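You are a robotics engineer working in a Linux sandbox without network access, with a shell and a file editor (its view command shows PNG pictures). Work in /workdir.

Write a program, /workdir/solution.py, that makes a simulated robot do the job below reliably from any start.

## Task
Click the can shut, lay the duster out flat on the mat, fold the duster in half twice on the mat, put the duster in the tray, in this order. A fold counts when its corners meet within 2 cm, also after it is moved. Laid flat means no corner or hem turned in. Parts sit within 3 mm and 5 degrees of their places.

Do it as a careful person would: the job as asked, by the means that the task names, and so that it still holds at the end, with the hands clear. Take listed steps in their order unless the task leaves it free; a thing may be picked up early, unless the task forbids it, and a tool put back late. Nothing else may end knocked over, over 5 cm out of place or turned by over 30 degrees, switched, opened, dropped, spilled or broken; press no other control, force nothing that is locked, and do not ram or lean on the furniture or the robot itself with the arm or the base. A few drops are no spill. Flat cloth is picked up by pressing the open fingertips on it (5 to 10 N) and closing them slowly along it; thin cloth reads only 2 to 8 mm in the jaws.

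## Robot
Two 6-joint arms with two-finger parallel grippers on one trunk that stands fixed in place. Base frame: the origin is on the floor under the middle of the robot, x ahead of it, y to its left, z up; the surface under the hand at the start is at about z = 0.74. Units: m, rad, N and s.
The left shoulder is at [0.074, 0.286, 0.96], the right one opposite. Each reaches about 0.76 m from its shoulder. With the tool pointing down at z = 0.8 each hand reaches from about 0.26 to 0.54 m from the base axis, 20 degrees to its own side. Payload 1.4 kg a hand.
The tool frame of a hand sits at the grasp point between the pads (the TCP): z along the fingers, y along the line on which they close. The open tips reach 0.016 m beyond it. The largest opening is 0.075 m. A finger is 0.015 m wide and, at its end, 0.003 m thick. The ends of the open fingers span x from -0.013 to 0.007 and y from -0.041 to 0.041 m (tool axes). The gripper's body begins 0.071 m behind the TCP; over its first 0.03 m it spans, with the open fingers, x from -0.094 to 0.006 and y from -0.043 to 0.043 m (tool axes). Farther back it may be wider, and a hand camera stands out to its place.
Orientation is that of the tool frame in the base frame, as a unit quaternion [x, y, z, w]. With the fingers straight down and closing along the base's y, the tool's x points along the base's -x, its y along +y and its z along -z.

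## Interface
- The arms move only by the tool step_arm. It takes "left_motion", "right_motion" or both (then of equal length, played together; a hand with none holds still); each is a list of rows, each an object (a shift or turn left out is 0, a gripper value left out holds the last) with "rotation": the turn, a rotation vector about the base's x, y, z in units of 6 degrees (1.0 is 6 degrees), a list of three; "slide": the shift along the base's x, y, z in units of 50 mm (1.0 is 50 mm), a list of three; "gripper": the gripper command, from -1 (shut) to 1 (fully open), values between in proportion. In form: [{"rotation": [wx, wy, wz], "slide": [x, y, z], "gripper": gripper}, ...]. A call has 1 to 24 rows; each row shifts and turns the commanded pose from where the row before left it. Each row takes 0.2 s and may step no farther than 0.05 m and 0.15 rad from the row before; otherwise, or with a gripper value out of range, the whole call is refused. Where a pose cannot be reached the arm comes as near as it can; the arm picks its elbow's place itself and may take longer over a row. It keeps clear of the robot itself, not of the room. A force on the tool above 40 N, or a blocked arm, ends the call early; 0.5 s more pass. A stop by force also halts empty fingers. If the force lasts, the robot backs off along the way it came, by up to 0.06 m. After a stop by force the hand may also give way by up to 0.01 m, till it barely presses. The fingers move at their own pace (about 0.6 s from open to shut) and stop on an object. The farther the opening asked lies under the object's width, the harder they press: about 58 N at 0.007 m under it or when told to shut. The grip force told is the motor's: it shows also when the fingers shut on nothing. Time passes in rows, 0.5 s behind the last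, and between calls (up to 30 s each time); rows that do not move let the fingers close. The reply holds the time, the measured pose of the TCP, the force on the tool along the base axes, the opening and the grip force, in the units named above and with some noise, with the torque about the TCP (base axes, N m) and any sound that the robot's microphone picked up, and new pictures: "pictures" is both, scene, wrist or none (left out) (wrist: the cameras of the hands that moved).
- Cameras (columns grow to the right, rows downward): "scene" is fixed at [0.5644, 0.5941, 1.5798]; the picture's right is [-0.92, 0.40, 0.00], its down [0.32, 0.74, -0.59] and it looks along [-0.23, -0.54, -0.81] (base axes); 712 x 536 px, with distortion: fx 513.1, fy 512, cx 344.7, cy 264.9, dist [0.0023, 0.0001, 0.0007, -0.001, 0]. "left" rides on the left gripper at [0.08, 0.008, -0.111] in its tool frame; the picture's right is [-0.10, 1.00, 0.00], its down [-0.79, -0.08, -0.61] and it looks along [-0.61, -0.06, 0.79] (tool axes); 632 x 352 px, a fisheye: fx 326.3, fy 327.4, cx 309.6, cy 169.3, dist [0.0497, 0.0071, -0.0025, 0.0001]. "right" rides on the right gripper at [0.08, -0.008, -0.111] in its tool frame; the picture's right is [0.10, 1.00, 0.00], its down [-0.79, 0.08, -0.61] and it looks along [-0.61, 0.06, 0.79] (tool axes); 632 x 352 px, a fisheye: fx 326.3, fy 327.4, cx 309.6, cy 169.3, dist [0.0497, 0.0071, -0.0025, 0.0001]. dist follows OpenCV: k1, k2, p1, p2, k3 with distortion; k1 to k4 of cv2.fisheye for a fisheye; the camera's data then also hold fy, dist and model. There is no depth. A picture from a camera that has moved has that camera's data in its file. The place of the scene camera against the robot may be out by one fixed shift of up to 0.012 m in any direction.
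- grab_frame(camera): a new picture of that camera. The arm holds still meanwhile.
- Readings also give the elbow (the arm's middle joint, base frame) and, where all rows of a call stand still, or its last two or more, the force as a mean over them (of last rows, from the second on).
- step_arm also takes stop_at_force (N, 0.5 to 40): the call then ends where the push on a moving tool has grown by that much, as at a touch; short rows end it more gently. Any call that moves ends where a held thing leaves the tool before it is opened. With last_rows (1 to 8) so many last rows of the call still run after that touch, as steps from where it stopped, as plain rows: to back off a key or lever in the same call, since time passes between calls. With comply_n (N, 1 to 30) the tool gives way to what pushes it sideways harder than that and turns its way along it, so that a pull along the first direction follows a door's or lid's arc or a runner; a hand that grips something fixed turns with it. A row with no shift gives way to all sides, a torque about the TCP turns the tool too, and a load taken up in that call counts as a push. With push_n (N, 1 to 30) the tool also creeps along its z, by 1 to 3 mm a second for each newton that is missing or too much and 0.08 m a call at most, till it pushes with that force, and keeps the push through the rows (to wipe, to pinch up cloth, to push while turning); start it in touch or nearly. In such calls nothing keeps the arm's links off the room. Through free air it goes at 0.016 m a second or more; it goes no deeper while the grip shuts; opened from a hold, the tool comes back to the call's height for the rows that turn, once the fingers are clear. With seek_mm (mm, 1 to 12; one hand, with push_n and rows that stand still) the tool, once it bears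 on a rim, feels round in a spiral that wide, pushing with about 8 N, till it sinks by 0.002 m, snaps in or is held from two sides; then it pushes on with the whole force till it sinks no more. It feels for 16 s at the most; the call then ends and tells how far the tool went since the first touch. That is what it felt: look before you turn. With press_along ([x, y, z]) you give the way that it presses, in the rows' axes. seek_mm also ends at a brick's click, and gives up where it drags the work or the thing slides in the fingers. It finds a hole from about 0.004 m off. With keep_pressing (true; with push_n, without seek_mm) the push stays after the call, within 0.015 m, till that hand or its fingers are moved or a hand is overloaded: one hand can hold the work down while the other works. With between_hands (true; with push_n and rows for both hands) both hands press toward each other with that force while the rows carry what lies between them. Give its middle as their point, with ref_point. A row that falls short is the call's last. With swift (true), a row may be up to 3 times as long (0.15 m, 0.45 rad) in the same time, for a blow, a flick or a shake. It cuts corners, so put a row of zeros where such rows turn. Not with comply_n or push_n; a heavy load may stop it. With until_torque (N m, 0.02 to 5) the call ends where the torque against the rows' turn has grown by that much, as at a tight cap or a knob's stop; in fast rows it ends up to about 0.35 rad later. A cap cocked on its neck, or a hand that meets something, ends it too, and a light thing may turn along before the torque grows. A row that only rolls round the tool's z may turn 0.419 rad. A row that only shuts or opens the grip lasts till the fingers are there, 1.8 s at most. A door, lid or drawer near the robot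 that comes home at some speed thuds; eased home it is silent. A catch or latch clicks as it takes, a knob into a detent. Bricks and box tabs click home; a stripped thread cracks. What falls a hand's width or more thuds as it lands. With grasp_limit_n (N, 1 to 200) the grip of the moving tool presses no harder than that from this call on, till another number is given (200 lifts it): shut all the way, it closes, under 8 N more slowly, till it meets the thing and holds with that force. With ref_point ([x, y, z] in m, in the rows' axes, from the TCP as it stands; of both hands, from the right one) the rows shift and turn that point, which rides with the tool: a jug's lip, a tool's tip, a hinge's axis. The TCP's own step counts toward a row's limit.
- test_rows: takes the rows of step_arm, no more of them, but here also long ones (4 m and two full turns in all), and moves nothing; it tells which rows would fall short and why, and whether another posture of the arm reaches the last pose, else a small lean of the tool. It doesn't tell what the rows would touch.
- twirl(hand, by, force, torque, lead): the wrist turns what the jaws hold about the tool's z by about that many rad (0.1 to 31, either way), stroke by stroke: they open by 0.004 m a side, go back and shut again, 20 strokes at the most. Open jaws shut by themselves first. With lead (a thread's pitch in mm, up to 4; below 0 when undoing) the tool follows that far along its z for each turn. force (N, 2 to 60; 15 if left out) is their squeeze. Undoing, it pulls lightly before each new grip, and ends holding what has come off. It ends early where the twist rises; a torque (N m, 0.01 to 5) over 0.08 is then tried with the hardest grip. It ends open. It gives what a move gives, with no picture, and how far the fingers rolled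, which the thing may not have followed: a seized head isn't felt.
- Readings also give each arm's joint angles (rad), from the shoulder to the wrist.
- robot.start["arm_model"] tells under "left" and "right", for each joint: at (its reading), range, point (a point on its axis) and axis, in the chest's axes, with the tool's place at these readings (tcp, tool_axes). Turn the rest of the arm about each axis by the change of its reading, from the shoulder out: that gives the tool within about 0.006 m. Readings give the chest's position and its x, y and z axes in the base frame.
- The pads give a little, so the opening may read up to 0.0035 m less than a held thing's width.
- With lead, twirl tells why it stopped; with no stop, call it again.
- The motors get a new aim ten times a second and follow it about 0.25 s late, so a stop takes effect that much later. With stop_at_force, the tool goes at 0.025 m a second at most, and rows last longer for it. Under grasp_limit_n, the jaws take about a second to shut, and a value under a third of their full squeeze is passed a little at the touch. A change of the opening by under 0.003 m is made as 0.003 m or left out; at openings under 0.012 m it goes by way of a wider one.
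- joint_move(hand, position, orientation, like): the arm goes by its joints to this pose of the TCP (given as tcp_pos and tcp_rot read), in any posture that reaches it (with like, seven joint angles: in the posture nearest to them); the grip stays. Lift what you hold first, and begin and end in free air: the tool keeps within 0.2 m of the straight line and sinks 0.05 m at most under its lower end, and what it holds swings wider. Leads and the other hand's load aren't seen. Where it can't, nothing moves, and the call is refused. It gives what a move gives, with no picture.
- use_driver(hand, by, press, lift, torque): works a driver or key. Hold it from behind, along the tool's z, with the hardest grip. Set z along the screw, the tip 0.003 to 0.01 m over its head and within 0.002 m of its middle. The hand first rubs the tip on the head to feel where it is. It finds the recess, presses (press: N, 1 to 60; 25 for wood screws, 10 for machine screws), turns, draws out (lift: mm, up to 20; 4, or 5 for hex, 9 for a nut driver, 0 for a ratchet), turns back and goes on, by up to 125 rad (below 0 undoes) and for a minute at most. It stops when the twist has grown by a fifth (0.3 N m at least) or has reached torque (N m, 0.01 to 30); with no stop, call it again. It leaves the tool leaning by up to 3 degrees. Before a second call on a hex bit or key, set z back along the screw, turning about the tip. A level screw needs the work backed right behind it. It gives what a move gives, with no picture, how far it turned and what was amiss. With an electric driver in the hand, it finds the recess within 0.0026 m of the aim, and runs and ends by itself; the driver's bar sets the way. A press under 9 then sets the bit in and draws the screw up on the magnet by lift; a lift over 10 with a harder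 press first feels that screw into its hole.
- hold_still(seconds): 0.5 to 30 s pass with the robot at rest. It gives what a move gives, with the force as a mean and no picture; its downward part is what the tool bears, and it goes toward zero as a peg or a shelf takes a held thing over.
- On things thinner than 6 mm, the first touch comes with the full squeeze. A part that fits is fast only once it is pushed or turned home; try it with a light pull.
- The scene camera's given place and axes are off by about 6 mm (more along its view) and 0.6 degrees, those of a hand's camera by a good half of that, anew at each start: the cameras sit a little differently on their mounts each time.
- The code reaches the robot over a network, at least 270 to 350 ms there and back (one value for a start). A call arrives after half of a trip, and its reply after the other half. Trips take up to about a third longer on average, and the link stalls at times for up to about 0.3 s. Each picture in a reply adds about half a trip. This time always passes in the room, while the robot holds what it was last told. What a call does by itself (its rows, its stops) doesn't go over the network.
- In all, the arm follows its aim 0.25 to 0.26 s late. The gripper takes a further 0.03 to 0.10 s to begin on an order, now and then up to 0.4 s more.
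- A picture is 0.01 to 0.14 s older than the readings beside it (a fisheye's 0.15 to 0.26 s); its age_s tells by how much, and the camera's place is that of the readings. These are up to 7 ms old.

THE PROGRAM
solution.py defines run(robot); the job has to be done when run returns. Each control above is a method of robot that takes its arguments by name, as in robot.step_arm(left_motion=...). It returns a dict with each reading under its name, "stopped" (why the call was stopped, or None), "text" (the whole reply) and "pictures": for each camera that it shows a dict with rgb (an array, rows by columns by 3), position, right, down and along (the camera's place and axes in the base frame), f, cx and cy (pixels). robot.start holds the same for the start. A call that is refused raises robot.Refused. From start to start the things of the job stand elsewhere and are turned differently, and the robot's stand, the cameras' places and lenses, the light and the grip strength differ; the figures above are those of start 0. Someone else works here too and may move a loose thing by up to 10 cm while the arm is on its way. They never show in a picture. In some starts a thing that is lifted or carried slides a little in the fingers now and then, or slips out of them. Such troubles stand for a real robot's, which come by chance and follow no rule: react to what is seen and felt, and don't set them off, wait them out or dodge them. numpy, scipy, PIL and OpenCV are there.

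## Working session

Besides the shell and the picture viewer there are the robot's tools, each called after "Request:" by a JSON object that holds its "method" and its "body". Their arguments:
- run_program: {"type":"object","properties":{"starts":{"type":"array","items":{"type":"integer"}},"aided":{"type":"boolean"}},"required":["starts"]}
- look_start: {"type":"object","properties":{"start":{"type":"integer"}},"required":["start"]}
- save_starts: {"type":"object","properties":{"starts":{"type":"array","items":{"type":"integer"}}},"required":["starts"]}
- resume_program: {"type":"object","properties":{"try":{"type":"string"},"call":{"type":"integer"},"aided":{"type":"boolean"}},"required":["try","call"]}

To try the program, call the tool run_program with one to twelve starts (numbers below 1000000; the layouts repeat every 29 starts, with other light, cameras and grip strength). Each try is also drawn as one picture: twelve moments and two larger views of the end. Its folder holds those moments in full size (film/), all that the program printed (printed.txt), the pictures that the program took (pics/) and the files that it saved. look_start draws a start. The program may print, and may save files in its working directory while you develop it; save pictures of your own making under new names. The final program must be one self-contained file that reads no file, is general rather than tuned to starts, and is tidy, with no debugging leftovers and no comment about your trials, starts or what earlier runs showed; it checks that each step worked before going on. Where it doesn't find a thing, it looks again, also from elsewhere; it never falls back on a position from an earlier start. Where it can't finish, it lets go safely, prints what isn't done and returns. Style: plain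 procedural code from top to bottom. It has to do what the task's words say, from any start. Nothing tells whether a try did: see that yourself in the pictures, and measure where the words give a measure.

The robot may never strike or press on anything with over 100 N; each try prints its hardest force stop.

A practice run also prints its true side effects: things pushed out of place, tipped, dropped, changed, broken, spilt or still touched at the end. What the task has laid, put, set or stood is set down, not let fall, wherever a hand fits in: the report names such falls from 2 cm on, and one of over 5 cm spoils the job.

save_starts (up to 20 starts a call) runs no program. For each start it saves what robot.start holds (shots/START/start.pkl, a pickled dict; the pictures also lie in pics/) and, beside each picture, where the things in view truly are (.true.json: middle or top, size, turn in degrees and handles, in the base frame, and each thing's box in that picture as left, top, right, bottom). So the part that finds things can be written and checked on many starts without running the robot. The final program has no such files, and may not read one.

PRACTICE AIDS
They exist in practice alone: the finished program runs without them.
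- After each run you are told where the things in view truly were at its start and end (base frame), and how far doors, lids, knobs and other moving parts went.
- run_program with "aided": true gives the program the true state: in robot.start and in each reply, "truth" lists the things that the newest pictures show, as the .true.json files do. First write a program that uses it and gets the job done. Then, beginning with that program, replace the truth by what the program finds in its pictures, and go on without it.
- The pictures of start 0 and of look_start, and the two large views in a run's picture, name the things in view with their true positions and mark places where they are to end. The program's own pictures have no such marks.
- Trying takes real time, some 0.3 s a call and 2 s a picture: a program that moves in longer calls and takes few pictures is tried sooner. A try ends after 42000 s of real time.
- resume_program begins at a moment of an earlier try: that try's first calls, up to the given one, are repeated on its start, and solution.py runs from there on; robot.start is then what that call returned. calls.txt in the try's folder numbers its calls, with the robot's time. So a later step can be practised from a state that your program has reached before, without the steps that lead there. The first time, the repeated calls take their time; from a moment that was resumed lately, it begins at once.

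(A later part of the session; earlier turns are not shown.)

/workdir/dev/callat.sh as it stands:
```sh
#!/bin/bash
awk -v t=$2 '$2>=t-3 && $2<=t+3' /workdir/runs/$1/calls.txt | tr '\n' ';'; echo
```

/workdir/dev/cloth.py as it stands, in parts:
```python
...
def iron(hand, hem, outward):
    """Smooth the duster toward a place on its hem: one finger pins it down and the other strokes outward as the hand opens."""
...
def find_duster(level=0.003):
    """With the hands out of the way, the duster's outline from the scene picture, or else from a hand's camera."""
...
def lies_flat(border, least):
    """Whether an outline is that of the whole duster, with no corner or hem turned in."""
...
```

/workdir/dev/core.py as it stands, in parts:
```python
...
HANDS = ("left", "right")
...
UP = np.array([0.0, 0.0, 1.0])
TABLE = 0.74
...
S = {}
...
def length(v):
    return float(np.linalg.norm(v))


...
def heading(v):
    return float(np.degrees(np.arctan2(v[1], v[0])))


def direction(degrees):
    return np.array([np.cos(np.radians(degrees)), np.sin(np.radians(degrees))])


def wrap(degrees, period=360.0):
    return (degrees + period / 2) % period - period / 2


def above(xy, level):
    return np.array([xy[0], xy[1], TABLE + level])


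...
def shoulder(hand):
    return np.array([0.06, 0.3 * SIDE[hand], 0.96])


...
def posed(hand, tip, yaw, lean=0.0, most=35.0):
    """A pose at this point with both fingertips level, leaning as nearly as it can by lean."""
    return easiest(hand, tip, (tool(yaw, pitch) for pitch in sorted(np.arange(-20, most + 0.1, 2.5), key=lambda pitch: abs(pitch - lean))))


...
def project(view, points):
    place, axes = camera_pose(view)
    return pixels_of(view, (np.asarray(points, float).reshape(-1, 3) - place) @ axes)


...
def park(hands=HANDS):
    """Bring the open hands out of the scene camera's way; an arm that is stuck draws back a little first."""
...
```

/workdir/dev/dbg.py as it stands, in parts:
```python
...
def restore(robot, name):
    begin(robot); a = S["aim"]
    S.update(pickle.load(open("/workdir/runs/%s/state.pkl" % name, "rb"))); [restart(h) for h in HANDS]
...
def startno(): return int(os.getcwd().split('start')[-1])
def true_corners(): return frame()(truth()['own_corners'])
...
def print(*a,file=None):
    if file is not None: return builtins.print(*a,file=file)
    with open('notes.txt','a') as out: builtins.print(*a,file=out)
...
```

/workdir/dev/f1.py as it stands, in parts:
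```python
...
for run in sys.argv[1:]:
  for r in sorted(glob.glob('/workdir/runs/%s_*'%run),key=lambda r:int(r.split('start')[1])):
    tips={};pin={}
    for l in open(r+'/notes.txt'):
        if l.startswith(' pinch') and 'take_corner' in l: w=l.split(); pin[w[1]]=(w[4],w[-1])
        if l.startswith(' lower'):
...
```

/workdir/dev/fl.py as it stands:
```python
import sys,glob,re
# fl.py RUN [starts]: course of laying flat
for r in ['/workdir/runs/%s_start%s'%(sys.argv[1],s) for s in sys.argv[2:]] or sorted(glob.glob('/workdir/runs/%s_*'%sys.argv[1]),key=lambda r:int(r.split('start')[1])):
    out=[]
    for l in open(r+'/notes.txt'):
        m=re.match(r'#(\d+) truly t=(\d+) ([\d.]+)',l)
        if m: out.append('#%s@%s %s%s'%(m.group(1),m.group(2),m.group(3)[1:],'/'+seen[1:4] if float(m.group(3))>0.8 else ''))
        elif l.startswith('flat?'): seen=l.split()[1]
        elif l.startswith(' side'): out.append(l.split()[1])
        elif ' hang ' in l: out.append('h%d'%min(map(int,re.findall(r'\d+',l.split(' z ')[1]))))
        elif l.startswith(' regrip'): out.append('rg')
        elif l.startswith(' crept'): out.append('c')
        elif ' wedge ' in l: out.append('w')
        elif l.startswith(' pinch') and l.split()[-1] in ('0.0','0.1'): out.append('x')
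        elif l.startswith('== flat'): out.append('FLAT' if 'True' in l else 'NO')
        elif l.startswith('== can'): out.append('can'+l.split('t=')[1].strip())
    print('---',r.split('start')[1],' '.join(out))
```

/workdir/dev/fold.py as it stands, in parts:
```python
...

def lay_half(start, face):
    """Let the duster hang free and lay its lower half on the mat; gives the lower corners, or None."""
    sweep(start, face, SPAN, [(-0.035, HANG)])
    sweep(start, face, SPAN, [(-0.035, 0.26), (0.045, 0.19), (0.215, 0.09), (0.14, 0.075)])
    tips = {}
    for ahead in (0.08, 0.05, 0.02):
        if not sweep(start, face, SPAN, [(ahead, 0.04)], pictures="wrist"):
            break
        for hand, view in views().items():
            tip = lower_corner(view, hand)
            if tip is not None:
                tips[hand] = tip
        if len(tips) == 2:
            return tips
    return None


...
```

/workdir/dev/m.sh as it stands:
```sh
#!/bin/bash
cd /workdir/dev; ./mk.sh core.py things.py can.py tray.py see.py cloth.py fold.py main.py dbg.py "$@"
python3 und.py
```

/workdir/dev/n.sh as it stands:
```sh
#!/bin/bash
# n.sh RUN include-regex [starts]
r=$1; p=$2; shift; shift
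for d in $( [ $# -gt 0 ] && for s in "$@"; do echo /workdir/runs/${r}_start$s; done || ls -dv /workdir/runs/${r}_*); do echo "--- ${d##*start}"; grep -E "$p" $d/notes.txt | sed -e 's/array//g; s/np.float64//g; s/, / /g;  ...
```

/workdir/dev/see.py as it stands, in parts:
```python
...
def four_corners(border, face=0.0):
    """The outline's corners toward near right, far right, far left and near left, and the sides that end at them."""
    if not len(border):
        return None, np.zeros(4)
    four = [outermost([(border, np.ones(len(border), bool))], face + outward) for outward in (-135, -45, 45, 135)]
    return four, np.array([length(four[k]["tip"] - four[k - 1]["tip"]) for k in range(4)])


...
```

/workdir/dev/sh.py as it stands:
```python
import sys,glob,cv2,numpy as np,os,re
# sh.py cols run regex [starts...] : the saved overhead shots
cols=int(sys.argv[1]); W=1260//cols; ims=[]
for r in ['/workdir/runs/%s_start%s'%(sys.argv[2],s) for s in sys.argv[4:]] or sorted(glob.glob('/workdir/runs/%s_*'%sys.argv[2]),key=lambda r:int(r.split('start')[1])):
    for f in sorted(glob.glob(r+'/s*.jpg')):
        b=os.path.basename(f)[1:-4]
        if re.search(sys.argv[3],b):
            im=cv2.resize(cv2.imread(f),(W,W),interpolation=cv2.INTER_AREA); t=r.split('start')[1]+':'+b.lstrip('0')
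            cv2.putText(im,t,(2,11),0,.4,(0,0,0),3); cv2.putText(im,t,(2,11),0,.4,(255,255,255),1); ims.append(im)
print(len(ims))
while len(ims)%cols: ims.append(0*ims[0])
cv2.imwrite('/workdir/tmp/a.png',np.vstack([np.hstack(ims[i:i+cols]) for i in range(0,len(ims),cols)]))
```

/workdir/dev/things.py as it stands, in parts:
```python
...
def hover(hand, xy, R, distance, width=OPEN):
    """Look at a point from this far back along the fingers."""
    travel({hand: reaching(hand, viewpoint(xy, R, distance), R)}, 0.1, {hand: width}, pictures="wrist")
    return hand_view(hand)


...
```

```bash
cd /workdir/dev && python3 rel.py 101; python3 fl.py 101
```

```text
--- 29 
  flat False t=1630|
  flat False t=1813|Not done: lay t
--- 30 
  flat t=362|h2/-1|L -3,-8,3 g10|R 5,5,0 g8|st[290,144,302,143]|o4.6|sq[156,159]|twice 10/12 (6,2,2 -4,4,8 -1,5,11) g8|sq[155,159]|o4.6|scoop 9/11|rim 8/11|sq[158,149]|trayl 7/12 (7,2,1 2,4,7 1,5,11) g8|home 8/12|The job is done
--- 34 
  flat t=247|h0/-3|L 2,-4,9 g6 e6|R -15,19,0 g25|
  flat t=694|h-1/-3|L 0,-8,4 g10|R 9,-1,0 g10|st[293,140,310,138]|o4.3|sq[151,153]|twice 15/25 (8,-2,1 -3,2,7 -2,10,21) g18|sq[151,153]|o4.7|scoop 15/25|rim 17/25|sq[158,147]|trayl 18/27 (8,-2,1 3,0,9 -3,13,21) g19|
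  flat t=1653|Not done: fold 
--- 38 Not done: click
--- 40 Not done: click
--- 43 
  flat t=422|h17/-8|L 2,-5,2 g7|R -2,8,10 g5|st[292,142,294,144]|o4.5|sq[147,158]|twice 12/16 (-4,7,4 2,-4,14 1,3,16) g9|sq[147,158]|o3.5|scoop 13/16|rim 15/18|sq[156,150]|trayl 14/19 (-3,2,5 11,0,16 3,6,17) g9|home 14/16|The job is done
--- 45 
  flat t=262|h10/-6|L -8,-16,6 g0|R 11,0,6 g12|st[289,130,311,136]|o7.8|sq[171,150]|twice 22/22 (12,-3,7 -2,15,6 -1,13,11) g14|sq[171,150]|o3.7|scoop 22/22|rim 30/30|sq[159,152]|trayl 29/29 (10,1,8 -12,11,7 -18,10,12) g21 e143|
  flat False t=1776|Not done: lay t
--- 50 
  flat t=254|h-20/1|L 1,-4,3 g7|R 5,6,1 g4|st[295,144,300,146]|o7.4|sq[151,154]|twice 9/13 (4,4,2 7,-5,11 3,2,13) g8|sq[151,154]|o3.1|scoop 8/13|rim 12/15|sq[155,152]|trayl 11/15 (3,0,2 9,-7,11 1,1,11) g14|home 10/15|The job is done
--- 51 
  flat t=517|h-19/1|h0/2|L 9,1,0 g11|R -5,15,2 g13|st[279,142,307,146]|o2.7|sq[159,151]|twice 10/23 (-2,10,1 4,2,22 -1,9,19) g15|sq[150,160]|o5.9|scoop 11/24|rim 8/24|sq[151,151]|trayl 8/24 (-3,5,2 5,2,24 -2,7,20) g12|home 9/26|The job is done
--- 54 
  flat t=341|h28/-8|h13/-4|L 1,-7,13 g40 e774|R 6,8,0 g9|
  flat False t=1875|Not done: lay t
--- 55 
  flat t=474|h-41/10|h-7/2|L 4,-4,1 g5|R -3,10,11 g11|st[285,133,315,134]|o7.0|sq[157,155]|twice 11/13 (-1,2,7 0,-2,13 -6,8,8) g13|sq[157,155]|o4.0|scoop 12/13|rim 14/16|sq[154,151]|trayl 15/16 (2,-2,9 8,-2,14 -4,7,8) g12|home 15/16|The job is done
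--- 57 
  flat False t=741|
  flat False t=1075|
  flat False t=1409|
  flat False t=1714|Not done: lay t
--- 29 can157 #1@200 .24 c h9 w #4@345 .96/.93 N #5@430 .93/.91 L #7@538 .92/.89 L #9@611 .83/.80 R #11@640 .74 h11 h10 rg c h10 w #16@882 .48 c h5 w #19@1052 .95/.91 L #21@1162 .87/.85 N #22@1254 .88/.85 R #24@1343 .79 L #26@1433 .80 h0 h16 rg c h13 w NO #31@1643 .83/.80 N #32@1727 .87/.84 L NO
--- 30 can84 #1@129 .25 c h7 w #4@275 .92/.90 N #5@362 .95/.92 N FLAT
--- 34 can75 #1@107 .22 c h7 w #4@247 .98/.94 N FLAT #8@350 .50 c h5 rg h10 w #12@569 .64 L #14@694 .95/.93 N FLAT #34@935 .26 h12 rg c h15 w #38@1158 .94/.89 N #39@1244 .94/.89 L #41@1358 .89/.87 N #42@1451 .94/.91 N #43@1537 .89/.85 L #45@1653 .96/.92 N FLAT
--- 38 
--- 40 
--- 43 can84 #1@112 .22 c h9 w #4@336 .95/.91 N #5@422 .97/.93 N FLAT
--- 45 can63 #1@113 .29 c h6 w #4@262 .97/.94 N FLAT #24@509 .27 h9 rg c h10 w #28@691 .71 N #29@766 .73 L #31@885 .92/.90 L #33@1001 .95/.90 R #35@1107 .94/.91 N #36@1186 .93/.91 L #38@1300 .92/.88 R #40@1408 .95/.92 N #41@1494 .95/.92 L #43@1605 .92/.89 N #44@1689 .95/.91 L NO
--- 50 can75 #1@104 .21 c h8 w #4@254 .93/.92 N FLAT
--- 51 can70 #1@120 .25 c h0 h19 rg c h4 x w #6@357 .46 c h5 w #9@517 .96/.95 N FLAT
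--- 54 can81 #1@111 .25 c h11 w #4@257 .94/.90 N #5@341 .96/.92 N FLAT #9@445 .51 c h6 w #12@591 .48 c h7 w #15@738 .95/.91 N #16@830 .96/.92 R #18@939 .92/.90 L #20@1052 .92/.88 R #22@1179 .96/.94 L #24@1294 .93/.90 R #26@1413 .95/.91 L #28@1518 .93/.90 N #29@1613 .93/.91 R #31@1689 .77 h12 h9 rg c h10 w NO
--- 55 can80 #1@108 .23 c h7 w #4@269 .88/.83 L #6@387 .89/.85 N #7@474 .96/.91 N FLAT
--- 57 can94 #1@140 .24 c h9 w #4@302 .94/.90 N #5@380 .93/.89 L #7@492 .97/.93 N #9@518 .98/.93 N #11@546 .98/.93 N #13@575 .98/.94 N #15@604 .98/.94 N #17@632 .98/.94 N #19@661 .98/.94 N #21@688 .98/.94 N #23@716 .98/.94 N NO #25@749 .98/.94 N #27@777 .98/.94 N #29@804 .98/.94 N #31@832 .98/.94 N #33@858 .98/.94 N #35@885 .98/.94 N #37@912 .99/.94 N #39@940 .99/.94 N #41@969 .99/.94 N #43@996 .99/.94 N #45@1024 .99/.94 N #47@1051 .99/.94 N NO #49@1083 .99/.94 N #51@1111 .99/.94 N #53@1138 .99/.94 N #55@1165 .99/.94 N #57@1191 .99/.94 N #59@1218 .99/.94 N #61@1246 .99/.94 N #63@1273 .99/.94 N #65@1300 .99/.94 N #67@1329 .99/.94 N #69@1356 .99/.94 N #71@1384 .99/.94 N NO #73@1416 .99/.94 N #75@1445 .99/.94 N #77@1473 .99/.94 N #79@1499 .99/.94 N #81@1527 .99/.94 N #83@1556 .99/.94 N #85@1583 .99/.94 N #87@1609 .99/.94 N #89@1637 .99/.94 N #91@1664 .99/.94 N #93@1692 .99/.94 N NO
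```

```bash
cd /workdir/dev && ./n.sh 101 '.' 38 40 | cut -c1-3800; ls ../runs/101_start40 ../runs/101_start40/pics | head -40 | tr '\n' ' '
```

```text
--- 38
can [0.279 -0.075] 0.6820286512374878 [0.002 0.002]|65 seek r p[0.29 -0.065 0.772] aim[0.28 -0.076 0.755] f[2.9 2.9 9.9] o0.0574 |81 press r p[0.284 -0.073 0.788] aim[0.298 -0.054 0.728] f[-1.2 -2.1 29.6] o0.0202 |96 press r p[0.293 -0.063 0.737] aim[0.294 -0.068 0.677] f[-0.3 -2.2 28.6] o0.0202 |can [0.262 -0.096] 0.7413331866264343 [0.012 0.015]|172 seek r p[0.251 -0.105 0.756] aim[0.251 -0.105 0.756] f[0.9 0.5 3.4] o0.0560 hand: it sank and bears again or is held from two sides; the com|186 press r p[0.258 -0.099 0.783] aim[0.259 -0.1 0.723] f[-0.7 -0.3 29.9] o0.0200 |204 press r p[0.266 -0.091 0.782] aim[0.267 -0.092 0.723] f[-1.0 -1.0 29.7] o0.0200 |can [0.256 -0.1 ] 0.7369711399078369 [0.003 0.004]|251 seek r p[0.251 -0.106 0.769] aim[0.25 -0.105 0.753] f[-0.9 1.7 7.6] o0.0571 |269 press r p[0.245 -0.108 0.782] aim[0.235 -0.109 0.723] f[-0.1 -0.7 29.3] o0.0202 |285 press r p[0.256 -0.102 0.783] aim[0.245 -0.102 0.723] f[-3.4 -1.1 30.0] o0.0200 |can [0.254 -0.101] 0.7224557399749756 [0.005 0.007]|331 seek r p[0.25 -0.107 0.769] aim[0.239 -0.108 0.754] f[-3.0 -3.8 9.1] o0.0571 |347 press r p[0.246 -0.108 0.783] aim[0.225 -0.119 0.723] f[-1.1 -0.2 30.2] o0.0200 |364 press r p[0.252 -0.101 0.782] aim[0.253 -0.102 0.723] f[-0.2 -1.3 29.6] o0.0200 |can [0.256 -0.099] 0.7253162264823914 [0.003 0.005]|407 seek r p[0.252 -0.103 0.769] aim[0.251 -0.104 0.753] f[5.0 0.8 9.6] o0.0569 |423 press r p[0.249 -0.108 0.782] aim[0.258 -0.104 0.722] f[-1.0 -0.6 31.0] o0.0202 |439 press r p[0.254 -0.1 0.782] aim[0.263 -0.095 0.723] f[-0.6 -1.1 29.7] o0.0203 |can [0.256 -0.1 ] 0.7125511169433594 [0.004 0.005]|484 seek r p[0.253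 -0.101 0.769] aim[0.26 -0.102 0.753] f[4.1 0.6 10.9] o0.0571 |500 press r p[0.248 -0.106 0.782] aim[0.272 -0.102 0.722] f[-2.0 -0.4 30.1] o0.0203 |515 press r p[0.256 -0.099 0.782] aim[0.259 -0.099 0.722] f[-0.4 -1.4 30.6] o0.0203 |can [0.255 -0.1 ] 0.7083602547645569 [0.003 0.004]|561 seek r p[0.256 -0.099 0.769] aim[0.253 -0.103 0.753] f[3.9 0.3 10.5] o0.0569 |578 press r p[0.249 -0.105 0.782] aim[0.264 -0.101 0.722] f[-1.8 -0.2 30.4] o0.0196 |593 press r p[0.259 -0.095 0.782] aim[0.26 -0.095 0.722] f[-0.7 -1.3 29.6] o0.0194 |Not done: click the can shut lay the duster out flat fold the duster in half twice put the duster in the tray.|
--- 40
can [0.425 -0.127] 0.39441773295402527 [0.003 0.001]|can [0.469 -0.064] 0.32310208678245544 [0.003 0.002]|can [0.432 -0.12 ] 0.292997807264328 [0. 0.001]|can [0.432 -0.118] 0.3080744743347168 [0.001 0. ]|can [0.432 -0.119] 0.2911093533039093 [0.001 0. ]|can [0.453 -0.13 ] 0.29423972964286804 [0.001 0. ]|can [0.425 -0.125] 0.3714089095592499 [0.006 0.003]|can [0.533 -0.126] 0.3475831151008606 [0.006 0.003]|can [0.434 -0.114] 0.2855644226074219 [0.006 0.004]|can [0.434 -0.114] 0.29371681809425354 [0.006 0.004]|can [0.433 -0.115] 0.28527581691741943 [0.006 0.003]|can [0.433 -0.115] 0.30691948533058167 [0.006 0.003]|can [0.425 -0.125] 0.37267932295799255 [0.005 0.003]|can [0.533 -0.124] 0.35036176443099976 [0.005 0.003]|can [0.459 -0.122] 0.2504485547542572 [0.003 -0.005]|can [0.555 -0.103] 0.2940220236778259 [0.004 -0.006]|can [0.558 -0.11 ] 0.32442760467529297 [0.004 -0.006]|can [0.557 -0.109] 0.3068208396434784 [0.004 -0.006]|can [0.424 -0.125] 0.3615700900554657 [-0. -0.]|can [0.534 -0.124] 0.3593681752681732 [0. -0.]|can [0.46 -0.12] 0.2552533745765686 [0. -0.]|can [0.557 -0.103] 0.28470590710639954 [-0. 0.]|can [0.556 -0.11 ] 0.3231935203075409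 [-0. 0.]|can [0.556 -0.109] 0.32831424474716187 [0. -0.]|can [0.423 -0.124] 0.3716232180595398 [0.004 0.003]|can [0.467 -0.063] 0.41473549604415894 [0.004 0.002]|can [0.513 -0.031] 0.2382017970085144 [0.005 -0.001]|can [0.525 -0.034] 0.29088419675827026 [0.007 -0.001]|can [0.524 -0.029] 0.2669530510902405 [0.007 -0.001]|can [0.521 -0.022] 0.3204321563243866 [0.006 -0.001]|can [0.424 -0.124] 0.36991629004478455 [0. 0.001]|can [0.538 -0.116] 0.3648221492767334 [0. 0.]|can [0.531 -0.039] 0.29461240768432617 [0. -0.001]|can [0.442 -0.137] 0.21679504215717316 [0. -0.001]|can [0.446 -0.134] 0.2195097655057907 [0. -0.001]|can [0.447 -0.133] 0.222561776638031 [0. -0.001]|can [0.425 -0.124] 0.3365029990673065 [0.001 0.001]|can [0.378 -0.148] 0.0 [0.001 0.001]|can [0.378 -0.148] 0.0 [0.001 0.001]|can [0.378 -0.148] 0.0 [0.001 0.001]|can [0.378 -0.148] 0.0 [0.001 0.001]|can [0.378 -0.148] 0.0 [0.001 0.001]|can [0.425 -0.125] 0.3374998867511749 [-0. 0.]|can [0.38 -0.148] 0.0 [-0.001 0. ]|can [0.38 -0.148] 0.0 [-0.001 0. ]|can [0.38 -0.148] 0.0 [-0. 0.]|can [0.38 -0.148] 0.0 [-0. 0.]|can [0.38 -0.148] 0.0 [-0. 0.]|can [0.424 -0.124] 0.3580795228481293 [0.001 0.001]|can [0.534 -0.124] 0.35578078031539917 [0.002 0.001]|can [0.532 -0.036] 0.2687833607196808 [-0.001 0.002]|can [0.438 -0.135] 0.21271450817584991 [-0. 0.003]|can [0.446 -0.133] 0.20450276136398315 [-0. 0.003]|can [0.446 -0.133] 0.2037179321050644 [-0. 0.003]|Not done: click the can shut lay the duster out flat fold the duster in half twice put the duster in the tray.|
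../runs/101_start40: calls.txt film film.png log.txt notes.txt pics printed.txt settle.txt solution.py  ../runs/101_start40/pics: 000_left.json 000_left.png 000_right.json 000_right.png 000_scene.json 000_scene.png 002_scene.json 002_scene.png 003_left.json 003_left.png 003_right.json 003_right.png 004_left.json 004_left.png 004_right.json 004_right.png 006_left.json 006_left.png 006_right.json 006_right.png 007_left.json 007_left.png 007_right.json 007_right.png 010_scene.json 010_scene.png 011_scene.json 011_scene.png 
```

```bash
cd /workdir/dev && cat some.py; ls ../runs/101_start40/pics/*.png | sed 's/.*\///' | sed -n 12,26p | tr '\n' ' '; echo;  ls ../runs/101_start38/pics/*.png | sed 's/.*\///' | sed -n 12,36p | tr '\n' ' '; sed -n 6,42p ../runs/101_start38/log.txt | cut -c1-230 | sed 's/  */ /g'
```

```text
import sys,glob,cv2,numpy as np,os
# some.py cols crop run_start:n,n ...
cols=int(sys.argv[1]); c=int(sys.argv[2]); W=1260//cols; ims=[]
for a in sys.argv[3:]:
    r,ns=a.split(':'); r,s=r.split('_')
    for n in ns.split(','):
        f=glob.glob('/workdir/runs/%s_start%s/s%03d_*.jpg'%(r,s,int(n)))[0]; im=cv2.imread(f); k=c*im.shape[0]//315
        im=cv2.resize(im[k:im.shape[0]-k,k+k//2:im.shape[0]-k+k//2],(W,W),interpolation=cv2.INTER_CUBIC); t=s+':'+os.path.basename(f)[1:-4].lstrip('0')
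        cv2.putText(im,t,(2,11),0,.4,(0,0,0),3); cv2.putText(im,t,(2,11),0,.4,(255,255,255),1); ims.append(im)
while len(ims)%cols: ims.append(0*ims[0])
cv2.imwrite('/workdir/tmp/a.png',np.vstack([np.hstack(ims[i:i+cols]) for i in range(0,len(ims),cols)]))
007_right.png 010_scene.png 011_scene.png 012_right.png 013_right.png 021_right.png 022_right.png 024_right.png 025_right.png 027_right.png 028_right.png 036_scene.png 037_scene.png 038_right.png 039_right.png 
007_right.png 010_scene.png 011_scene.png 012_right.png 013_right.png 019_right.png 030_right.png 051_right.png 052_right.png 061_scene.png 062_scene.png 063_right.png 064_right.png 074_scene.png 075_scene.png 076_right.png 077_right.png 083_right.png 090_right.png 110_right.png 111_right.png 118_right.png 128_right.png 148_right.png 149_right.png 20 travel<park l [220 409 229] d[0 1 1] y20 p-0 r0.0 f[-2 -3 -2] o75.1 r [ 218 -408 230] d[ 2 -2 0] y-20 p-0 r-0.6 f[-1 1 -1] o75.1 
26 travel<take_lid r [ 301 -187 120] d[1 1 2] y26 p-0 r-0.0 f[-2 -1 0] o75.1 
29 travel<take_lid r [ 301 -188 41] d[3 1 1] y26 p-0 r-0.1 f[0 0 2] o75.1 
31 lower<take_lid r [ 298 -189 22] d[1 0 0] y25 p-0 r-0.1 f[0 1 2] o75.1 
33 lower<take_lid r [ 299 -188 3] d[2 0 1] y26 p-0 r-0.1 f[0 1 2] o75.1 
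35 take_lid<close_can r [ 299 -188 3] d[ 2 -1 1] y26 p-0 r0.1 f[0 1 4] o57.4 
37 travel<seat_lid r [ 343 -116 87] d[ 2 -1 -2] y46 p0 r0.2 f[-2 -2 -1] o57.4 
40 travel<seat_lid r [273 -76 56] d[ 3 -2 0] y46 p-0 r0.4 f[0 0 2] o57.4 
42 settle<seat_lid r [277 -79 48] d[2 0 0] y45 p0 r-0.2 f[0 0 1] o57.4 
43 settle<seat_lid r [277 -77 47] d[ 1 -1 0] y46 p0 r-0.1 f[-1 -1 0] o57.4 
44 settle<seat_lid r [274 -81 45] d[3 2 1] y45 p-1 r0.0 f[-2 -2 1] o57.4 
46 settle<seat_lid r [276 -78 45] d[4 3 3] y45 p-0 r0.2 f[ 1 0 -1] o57.4 
65 seat_lid<close_can r [290 -65 32] d[-10 -10 -16] y45 p8 r1.0 f[ 3 3 10] o57.4 the right tool went since the first touch: [0.0015, 0.0009, -0.0037]
66 close_can<do_job r [275 -81 23] d[ 5 5 -7] y45 p4 r0.7 f[0 0 1] o75.1 
68 press_lid<close_can r [263 -92 81] d[15 17 0] y45 p1 r0.7 f[ 1 1 -2] o75.1 
70 press_lid<close_can r [271 -90 66] d[15 17 -1] y45 p1 r0.9 f[-2 -1 1] o20.2 
72 settle<press_lid r [288 -76 56] d[12 20 -1] y45 p1 r-1.1 f[-2 -3 0] o20.2 
73 settle<press_lid r [286 -74 56] d[12 20 -1] y45 p1 r-0.3 f[-1 -1 1] o20.2 
76 press<press_lid r [284 -74 50] d[ 13 20 -25] y45 p0 r-0.2 f[ 0 -2 13] o20.2 
78 press_lid<close_can r [284 -74 49] d[ 13 20 -43] y45 p0 r-0.2 f[-1 -2 22] o20.2 
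81 press_lid<close_can r [284 -73 48] d[ 14 19 -61] y45 p0 r-0.1 f[-1 -2 30] o20.2 
83 press_lid<close_can r [286 -73 107] d[12 18 -1] y45 p0 r-0.1 f[-1 0 -1] o20.2 
85 travel<press_lid r [286 -73 108] d[12 19 -1] y45 p0 r-0.2 f[ 1 -1 -2] o20.2 
87 press_lid<close_can r [292 -65 64] d[ 1 -1 1] y45 p1 r-0.1 f[ 1 -1 2] o20.2 
88 settle<press_lid r [293 -66 57] d[ 1 -1 -1] y45 p1 r-0.1 f[0 0 2] o20.2 
91 press<press_lid r [299 -60 44] d[ -5 -8 -24] y45 p3 r0.2 f[ 0 1 12] o20.2 
93 press_lid<close_can r [293 -64 -2] d[ 0 -5 -42] y45 p1 r0.4 f[ 0 -1 12] o20.2 
96 press_lid<close_can r [293 -63 -3] d[ 1 -5 -60] y45 p1 r0.4 f[ 0 -2 29] o20.2 
99 press_lid<close_can r [292 -67 107] d[ 2 -1 0] y45 p0 r0.4 f[ 0 1 -2] o20.2 
101 travel<press_lid r [291 -67 107] d[ 3 -1 0] y45 p0 r0.5 f[ 0 0 -2] o20.2 
103 travel<take_lid r [287 -68 108] d[ 1 -2 -1] y45 p-1 r0.5 f[ 3 2 -1] o75.1 
106 travel<take_lid r [295 -71 28] d[ 4 -1 -1] y44 p-0 r0.4 f[0 1 1] o75.1 
108 lower<take_lid r [309 -65 9] d[ 3 -2 -2] y44 p-0 r0.4 f[-3 -1 1] o75.1 
110 settle<lower r [314 -68 5] d[ 1 -1 -2] y44 p0 r-0.2 f[-2 -2 2] o75.1 
111 lower<take_lid r [312 -67 -1] d[ 1 -1 -12] y44 p-0 r-0.5 f[ 0 -1 11] o74.9 
112 settle<lower r [312 -68 -2] d[ 1 0 -23] y43 p-0 r0.4 f[ 1 -2 14] o74.9 
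114 put_lid_down<close_can r [312 -68 -2] d[ 1 0 -23] y43 p-0 r0.4 f[ 0 -1 15] o74.9 
```

```bash
cd /workdir/dev && cat > pp.py <<'E'
import sys,cv2,numpy as np
# pp.py cols run_start:name,name ...
cols=int(sys.argv[1]); W=1264//cols; ims=[]
for a in sys.argv[2:]:
    r,ns=a.split(':'); r,s=r.split('_')
    for n in ns.split(','):
        k={'r':'right','l':'left','s':'scene'}[n[-1]]; im=cv2.imread('/workdir/runs/%s_start%s/pics/%03d_%s.png'%(r,s,int(n[:-1]),k))
        im=cv2.resize(im,(W,W*352//632),interpolation=cv2.INTER_AREA); t=s+':'+n
        cv2.putText(im,t,(2,11),0,.4,(0,0,0),3); cv2.putText(im,t,(2,11),0,.4,(255,255,255),1); ims.append(im)
while len(ims)%cols: ims.append(0*ims[0])
cv2.imwrite('/workdir/tmp/a.png',np.vstack([np.hstack(ims[i:i+cols]) for i in range(0,len(ims),cols)]))
E
python3 pp.py 3 101_40:21r,22r,24r 101_38:19r,30r,90r,111r,118r,128r
```

```text
(no output)
```

View /workdir/tmp/a.png

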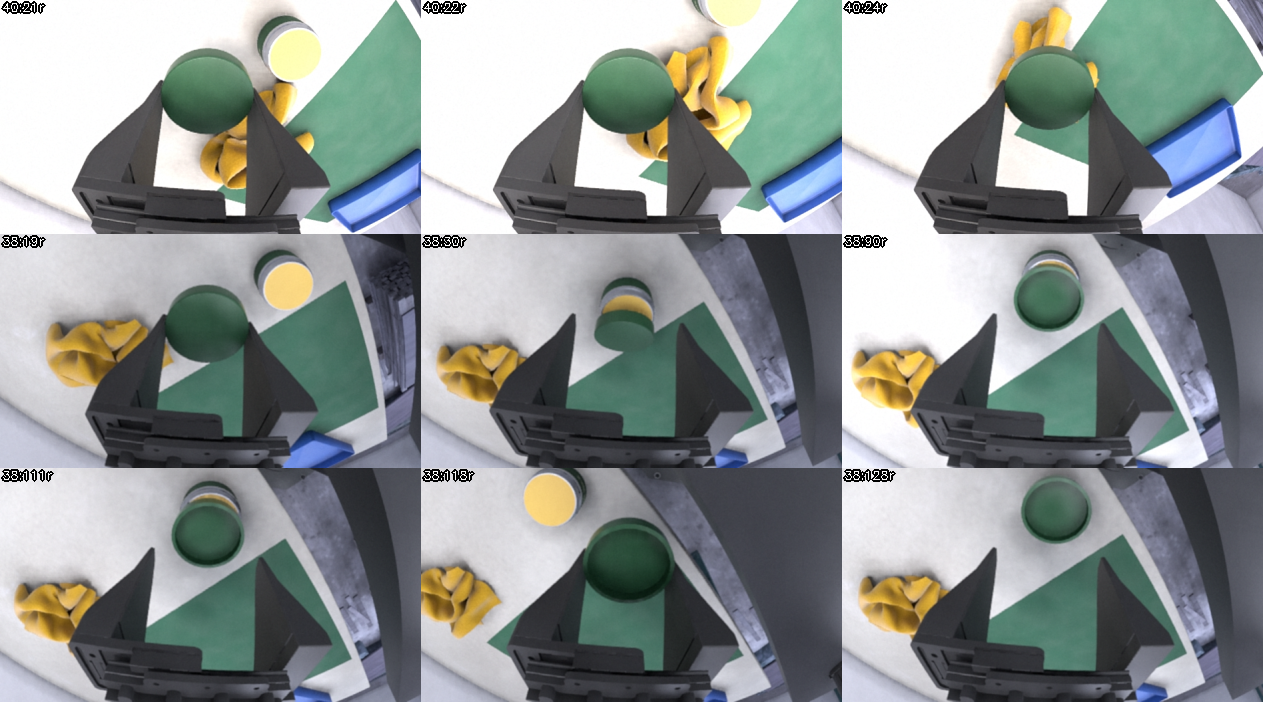

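```bash
cd /workdir/dev && python3 some.py 6 42 101_29:4,5,7,19 101_45:31,33,35,40,41,44 101_54:4,15,16,22,26,29 101_34:38,42 ; for a in 29:4 29:5 29:19 45:33 45:40 45:41 45:44 54:4 54:15 54:16 54:22 54:26 34:38 57:9; do grep -B1 "^#${a#*:} truly" ../runs/101_start${a%:*}/notes.txt | head -1 | sed "s/^flat./$a/; s/0\.//g; s/, /,/g"; done; grep -E "steer" ../runs/101_start57/log.txt | sed -n 17,24p | cut -c1-200 | sed 's/  */ /g'
```

```text
29:4 930 [278 27  281 294] [404 379] [(92,5),(180,20),(90,3),(92,3)] -016
29:5 914 [283 238 294 291] [402 366] [(61,10),(131,0),(90,3),(123,0)] -019
29:19 916 [255 261 295 285] [405 363] [(90,4),(134,0),(88,1),(126,0)] -010
45:33 906 [277 288 242 288] [365 4  ] [(81,5),(92,1),(133,0),(93,4)] -017
45:40 928 [268 254 291 291] [409 37 ] [(82,0),(180,20),(94,1),(99,1)] -016
45:41 921 [249 262 286 285] [411 352] [(82,1),(180,20),(93,1),(147,0)] -021
45:44 911 [269 272 245 292] [357 404] [(120,0),(94,1),(134,0),(93,4)] 003
54:4 906 [273 29  292 285] [399 395] [(81,5),(92,2),(92,4),(88,3)] -009
54:15 918 [272 294 277 276] [387 392] [(88,4),(90,3),(180,20),(97,5)] -019
54:16 924 [261 295 28  278] [39  393] [(90,2),(88,5),(180,20),(107,2)] -016
54:22 940 [275 293 271 288] [4   387] [(86,6),(128,0),(96,2),(96,3)] -011
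54:26 918 [27  289 275 291] [403 384] [(74,4),(130,0),(89,3),(93,3)] -018
34:38 896 [27  262 288 289] [398 381] [(97,0),(92,2),(90,3),(98,2)] -020
57:9 939 [273 29  289 294] [405 403] [(91,1),(93,1),(89,2),(94,0)] 019
537 steer<lay_flat l [534 105 -1] d[-19 9 -14] y-15 p14 r-0.6 f[ 4 -1 8] o0.0 r [289 -97 -2] d[ -1 -7 -14] y18 p-0 r0.8 f[-2 1 9] o0.0 
538 steer<lay_flat l [524 110 49] d[-9 5 0] y-14 p12 r-0.4 f[-1 -1 -1] o0.0 r [293 -95 66] d[-4 -9 1] y18 p1 r1.5 f[ 0 0 -2] o0.0 
559 press<steer l [530 108 -1] d[ -8 9 -14] y-17 p14 r-1.3 f[ 0 -1 5] o0.0 r [287 -95 -2] d[ -3 -3 -14] y13 p-0 r0.2 f[0 0 8] o0.0 
561 steer<lay_flat l [532 106 0] d[ -9 5 -14] y-17 p14 r-0.5 f[ 4 -1 5] o0.0 r [287 -94 -2] d[ 0 -2 -14] y15 p-0 r0.2 f[-2 -3 7] o0.0 
562 steer<lay_flat l [532 106 -1] d[-12 6 -14] y-16 p14 r-0.6 f[ 4 -2 6] o0.0 r [287 -95 -2] d[ 0 -4 -14] y16 p-0 r0.6 f[-3 -2 7] o0.0 
564 steer<lay_flat l [533 105 -1] d[-15 8 -14] y-16 p13 r-0.5 f[-1 1 6] o0.0 r [288 -96 -2] d[ 1 -6 -14] y17 p-0 r0.6 f[-2 0 8] o0.0 
566 steer<lay_flat l [533 106 -1] d[-18 9 -14] y-15 p13 r-0.6 f[ 4 -1 8] o0.0 r [288 -96 -2] d[ 1 -8 -14] y18 p-1 r1.3 f[-2 0 8] o0.0 
567 steer<lay_flat l [525 109 49] d[-10 6 0] y-15 p12 r-0.4 f[-1 1 -1] o0.0 r [295 -96 66] d[-6 -7 1] y18 p1 r1.2 f[ 0 1 -2] o0.0 
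```

View /workdir/tmp/a.png

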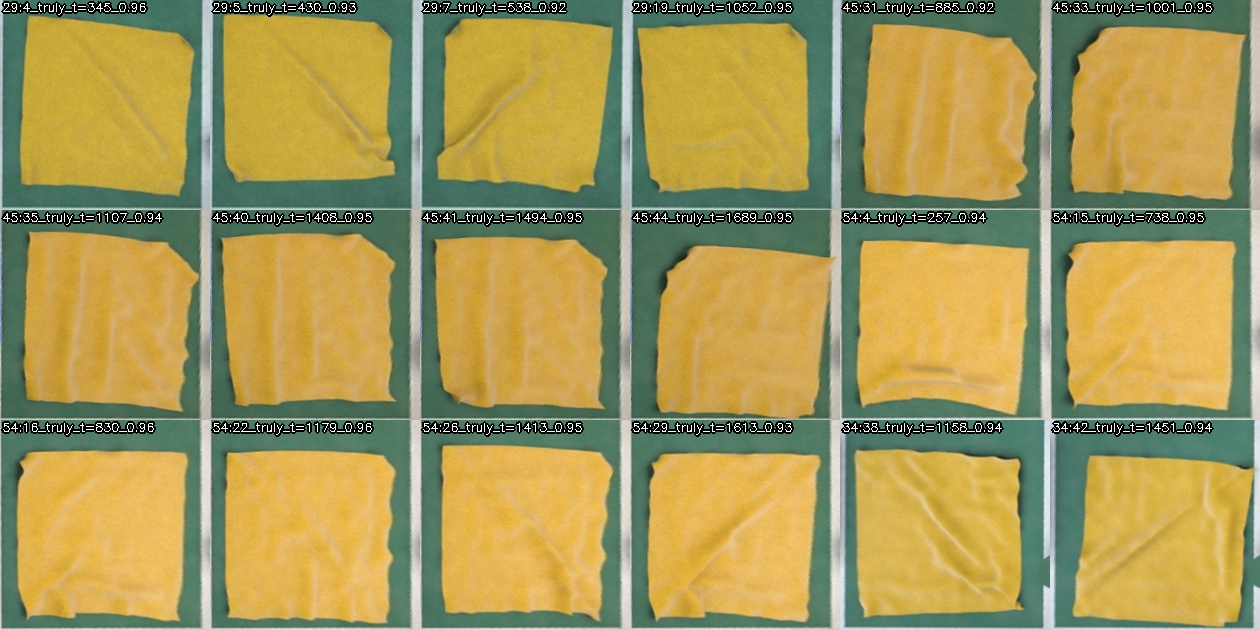

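```bash
cd /workdir/dev && python3 some.py 5 42 101_57:7,9,13,25,93; grep -E "^#(7|9|13|25|51|93) truly" ../runs/101_start57/notes.txt; ./callat.sh 101_start29 345; ./callat.sh 101_start45 1107;  ./callat.sh 101_start45 885; ./callat.sh 101_start54 738; grep -E "^#(4|5|19) truly" ../runs/101_start29/notes.txt;  grep -E "^#(31|35|40) truly" ../runs/101_start45/notes.txt
```

```text
#7 truly t=492 0.97 [30, 30, 30, 27, 41, 41] z [0 0 0 0]
#9 truly t=518 0.98 [30, 29, 30, 28, 41, 41] z [0 0 0 0]
#13 truly t=575 0.98 [29, 29, 30, 28, 41, 41] z [0 0 0 0]
#25 truly t=749 0.98 [30, 29, 29, 29, 41, 41] z [0 0 0 0]
#51 truly t=1111 0.99 [30, 29, 29, 29, 42, 41] z [0 0 0 0]
#93 truly t=1692 0.99 [30, 29, 29, 29, 42, 41] z [0 0 0 0]
141 344.8 s step_arm;142 345.1 s grab_frame;143 346.2 s grab_frame;
492 1107.2 s step_arm;493 1107.5 s grab_frame;494 1108.5 s grab_frame;
395 885.1 s step_arm;396 885.5 s grab_frame;397 886.5 s grab_frame;
331 738.4 s step_arm;332 738.8 s grab_frame;333 739.9 s grab_frame;
#4 truly t=345 0.96 [27, 28, 30, 28, 41, 38] z [0 2 0 0]
#5 truly t=430 0.93 [25, 28, 29, 28, 41, 36] z [1 2 0 0]
#19 truly t=1052 0.95 [27, 27, 28, 25, 41, 35] z [0 2 0 0]
#31 truly t=885 0.92 [24, 23, 27, 29, 39, 33] z [0 0 0 0]
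#35 truly t=1107 0.94 [26, 25, 27, 30, 41, 33] z [0 0 1 0]
#40 truly t=1408 0.95 [26, 25, 27, 29, 41, 34] z [0 0 1 0]
```

View /workdir/tmp/a.png

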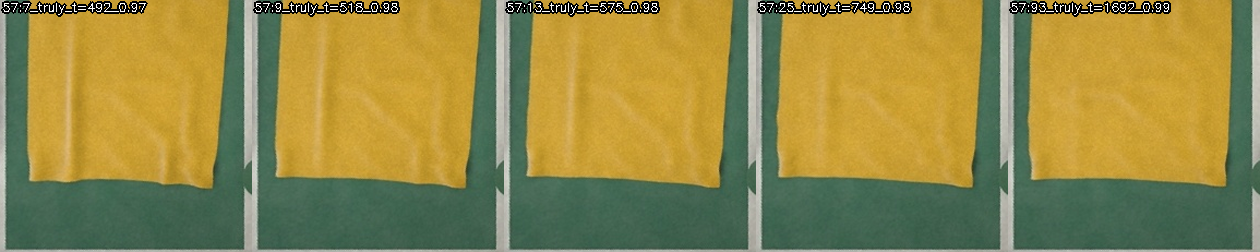

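```bash
cd /workdir/dev && cat >> dbg.py <<'E'
def closeup(hand, c, tag):
    spot=c["point"]+0.02*direction(c["inward"]); yaw=heading(spot-shoulder(hand)[:2]); yaw+=np.clip(wrap(c["inward"]-yaw),-60,60)
    v=hover(hand, spot+0.02*direction(yaw), posed(hand, above(spot,0.08), yaw)[1], 0.07); t=true_corners(); k=np.argmin(np.linalg.norm(t[:,:2]-c["point"],axis=1))
    im=v["rgb"][...,::-1].copy(); u,w=project(v,t[k])[0]; cv2.circle(im,(int(u),int(w)),2,(0,0,255),-1); u,w=project(v,above(spot,0))[0]
    COUNT[0]+=1; cv2.imwrite("s%03d_%s.jpg"%(COUNT[0],tag),cv2.resize(cv2.getRectSubPix(im,(200,200),(float(u),float(w)))[::-1,::-1],(315,315)))
    print("#%d"%COUNT[0],tag,((t[k]-TABLE*UP)*1000).round(),"diag %.0f"%(length(t[k]-t[k-2])*1000))
E
cat > e52.py <<'E'
V={}; LIMIT=9999; ROUNDS=1
def setup(): pass
def run(robot):
    restore(robot, "101_start%d" % startno()); park()
    border,sure=find_duster(); lies_flat(border,0.9); four,_=four_corners(border)
    k=max(range(4),key=lambda k:four[k]["angle"]); hand=HANDS[k<2]; c=four[k]; out=heading(c["point"]-four[k-2]["point"])
    closeup(hand,c,"first")
    for _ in range(3): S["reply"]=robot.hold_still(seconds=30)
    closeup(hand,c,"waited")
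    for back in (0.012,0.03):
        iron(hand,c["point"]+back*direction(out),out); closeup(hand,c,"iron")
    lies_flat(find_duster()[0],0.9)
E
./m.sh e52.py
```

```text
dups ['play', 'fold_once', 'run', 'report', 'pairs']
shadow cloth in layer_gap
undefined run {'refusal'}
```

Request:
{"method": "resume_program", "body": {"try": "101_start29", "call": 142, "aided": true}}

```text
start 29: the program ran to its end; ended at 490 s after 28 calls; force stops 0; side effects: none; picture: runs/102_start29/film.png
truly, at the start (base frame, m): wax can middle [0.321, -0.156, 0.759], turned -100.0 degrees; wax can lid middle [0.328, -0.326, 0.746], turned 99.0 degrees; duster middle [0.478, -0.141, 0.76], its own corners [[0.409, -0.117, 0.741], [0.409, -0.22, 0.752], [0.515, -0.112, 0.741], [0.473, -0.033, 0.742]], 24% lying open; mat top [0.41, 0.055, 0.74], turned -90.0 degrees; tray top [0.426, 0.296, 0.744], turned -91.0 degrees; crayon middle [0.321, -0.411, 0.748], turned -20.0 degrees; tray middle [0.426, 0.296, 0.755], turned -91.0 degrees
truly, at the end (base frame, m): wax can middle [0.324, -0.165, 0.759], turned -98.0 degrees; wax can lid middle [0.324, -0.165, 0.777], turned 126.0 degrees; duster middle [0.397, 0.051, 0.742], its own corners [[0.239, -0.08, 0.741], [0.522, -0.094, 0.757], [0.556, 0.185, 0.741], [0.26, 0.197, 0.741]], 96% lying open; mat top [0.41, 0.055, 0.74], turned -90.0 degrees; tray top [0.425, 0.375, 0.744], turned -90.0 degrees; crayon middle [0.321, -0.411, 0.748], turned -20.0 degrees; tray middle [0.425, 0.375, 0.755], turned -90.0 degrees; blue shorts middle [0.425, -0.675, 0.766], its own corners (two of the hem, then the upper outer ends) [[0.453, -0.598, 0.741], [0.461, -0.775, 0.741], [0.42, -0.664, 0.761], [0.45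, -0.655, 0.768]], the middle of its top edge [0.465, -0.604, 0.765], 21% lying open
```

```bash
cd /workdir/dev; cat ../runs/102_*/notes.txt | cut -c1-160; python3 sh.py 6 102 .
```

```text
flat? 0.935 [0.279 0.269 0.283 0.295] [0.405 0.38 ] [(92, 5), (180, 20), (89, 3), (93, 3)] -0.017
#1 truly t=349 0.96 [27, 28, 30, 28, 41, 38] z [0 2 0 0]
#2 first [505. -94.  20.] diag 378
#3 waited [505. -94.  20.] diag 378
#4 iron [ 517. -101.   18.] diag 391
#5 iron [ 520. -100.   17.] diag 392
flat? 0.934 [0.28  0.282 0.289 0.295] [0.406 0.39 ] [(91, 5), (93, 4), (89, 3), (93, 3)] -0.019
#6 truly t=488 0.96 [28, 28, 30, 28, 41, 39] z [0 2 0 0]
6
```

View /workdir/tmp/a.png

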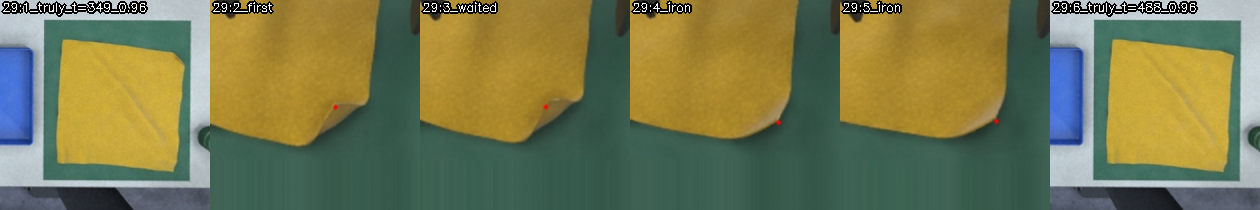

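```bash
cd /workdir/dev && cat > held.py <<'E'
import sys,glob,re,cv2,numpy as np,os
# held.py RUN: last wrist pictures of lay_half before each placing, with the outcome at release
ims=[]
for r in ['/workdir/runs/%s_start%s'%(sys.argv[1],s) for s in sys.argv[2:]] or sorted(glob.glob('/workdir/runs/%s_*'%sys.argv[1]),key=lambda r:int(r.split('start')[1])):
    L=open(r+'/log.txt').read().split('\n'); T=[int(L[i].split()[0]) for i in range(len(L)-1) if 'sweep<lay_half' in L[i] and 'sweep<fold_once' in L[i+1] and 'lay_half' not in L[i+2]]
    calls=[(int(l.split()[0]),float(l.split()[1])) for l in open(r+'/calls.txt') if l[0].isdigit()]
    rel=[np.array(eval(m)) for m in re.findall(r'released [\d.]+ (\[\[.*\]\])',open(r+'/notes.txt').read())]
    for t,c in zip(T,rel):
        n=min(calls,key=lambda c:abs(c[1]-t))[0]
        for h,d in (('left',c[2]-c[3]),('right',c[1]-c[0])):
            f=min(glob.glob(r+'/pics/*_%s.png'%h),key=lambda f:abs(int(os.path.basename(f).split('_')[0])-n))
            im=cv2.imread(f)[20:230,205:415][::-1,::-1].copy(); s='%s%s %d,%d,%d'%(r.split('start')[1],h[0],*d)
            cv2.putText(im,s,(2,11),0,.4,(0,0,0),3); cv2.putText(im,s,(2,11),0,.4,(255,255,255),1); ims.append(im)
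while len(ims)%6: ims.append(0*ims[0])
cv2.imwrite('/workdir/tmp/a.png',np.vstack([np.hstack(ims[i:i+6]) for i in range(0,len(ims),6)]))
E
python3 held.py 101; python3 f1.py 101 | cut -c1-150; ./n.sh 101 'pinch.*take_corner|== flat' 34 45 | sed 's/pinch //g; s/take_corner //g' | grep -oE "flat True[^=]*" | cut -c1-260
```

```text
30 l bite  3 58 2.1 hand  -1,  4  6 | lower   1, -2 upper  -1,  7 z 3 | spread: lower  -5,  6 upper  -6,  5 | end  -3,  8 z 4
30 r bite  4 58 2.1 hand   3,  6  9 | lower  -1, -1 upper   3,  4 z 6 | spread: lower   3, -2 upper   4, -2 | end   5,  5 z 4
34 l bite  8 58 2.3 hand  -2,  2  6 | lower   0, -1 upper  -7, 11 z19 | spread: lower  -1,  4 upper   8, -4 | end   2,  4 z11
34 r bite  4 58 2.0 hand   1,  3  9 | lower  -4, -2 upper -12, 16 z 1 | spread: lower   0,  1 upper  -7,  3 | end -15, 20 z 2
34 l bite  4 58 2.0 hand   0,  3  8 | lower  -2, -1 upper   2,  6 z 5 | spread: lower   2,  0 upper  -2,  1 | end   0,  8 z 5
34 r bite  6 58 2.0 hand   0,  3  9 | lower  -6,  0 upper   2, -2 z 7 | spread: lower   2, -2 upper   3, -1 | end   9, -1 z 3
43 l bite  8 58 2.0 hand  -1,  4  6 | lower   1,  2 upper   6,  6 z 5 | spread: lower  -2,  3 upper  -5,  4 | end   2,  5 z 3
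43 r bite  7 58 2.0 hand   3,  4  9 | lower  -9, -3 upper  -9,  4 z11 | spread: lower   6, -4 upper   4, -3 | end  -2,  8 z11
45 l bite  2 58 2.6 hand  -1,  4  8 | lower   0, -3 upper  -5, 13 z 7 | spread: lower  -3,  4 upper  -6,  4 | end  -8, 16 z 7
45 r bite  6 58 2.4 hand   2,  6  8 | lower  -3, -1 upper   5,  7 z 4 | spread: lower  -3,  4 upper   0, -4 | end  11,  0 z 7
50 l bite  3 58 2.0 hand  -1,  1  7 | lower   1, -1 upper   5,  3 z 7 | spread: lower  -2,  4 upper  -5,  4 | end   1,  4 z 5
50 r bite  5 58 2.0 hand   4,  4 13 | lower  -6, -3 upper   7, -1 z 4 | spread: lower   3, -1 upper  -5,  3 | end   5,  6 z 4
51 l bite  5 58 2.0 hand   2,  3  7 | lower  -2,  1 upper   8,  5 z 3 | spread: lower  -4,  6 upper  -5,  1 | end   9, -1 z 4
51 r bite  8 58 2.0 hand   1,  5 10 | lower  -3, -3 upper  -6, 15 z 8 | spread: lower  -2,  1 upper  -4, -2 | end  -5, 15 z 3
54 l bite  4 58 1.8 hand   0,  4  8 | lower  -2,  0 upper  -5,  8 z11 | spread: lower  -5,  5 upper  -1,  4 | end   1,  7 z14
54 r bite  7 58 1.6 hand   2,  7  9 | lower  -3, -1 upper   2, 12 z 4 | spread: lower   0,  1 upper   1, -4 | end   6,  8 z 4
55 l bite  3 58 1.4 hand   0,  2  7 | lower  -1, -1 upper   1,  6 z 3 | spread: lower  -1,  3 upper   1,  0 | end   4,  4 z 3
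55 r bite 11 58 2.0 hand  -1,  3  8 | lower  -1, -4 upper  -3,  4 z21 | spread: lower   0,  1 upper  -1,  3 | end  -3, 10 z12
lower upper dlower dupper rel-released rel-end z z
[-2.2 -1.3 -0.4  6.9 -0.7  1.9 -1.4  0.7  1.8  8.2  1.1  7.   7.2  5.9]
[2.6 1.5 5.7 4.8 2.9 2.8 4.2 3.1 5.8 5.3 6.3 5.5 5.2 3.5]
flat True t
flat True t
flat True t
flat True t
```

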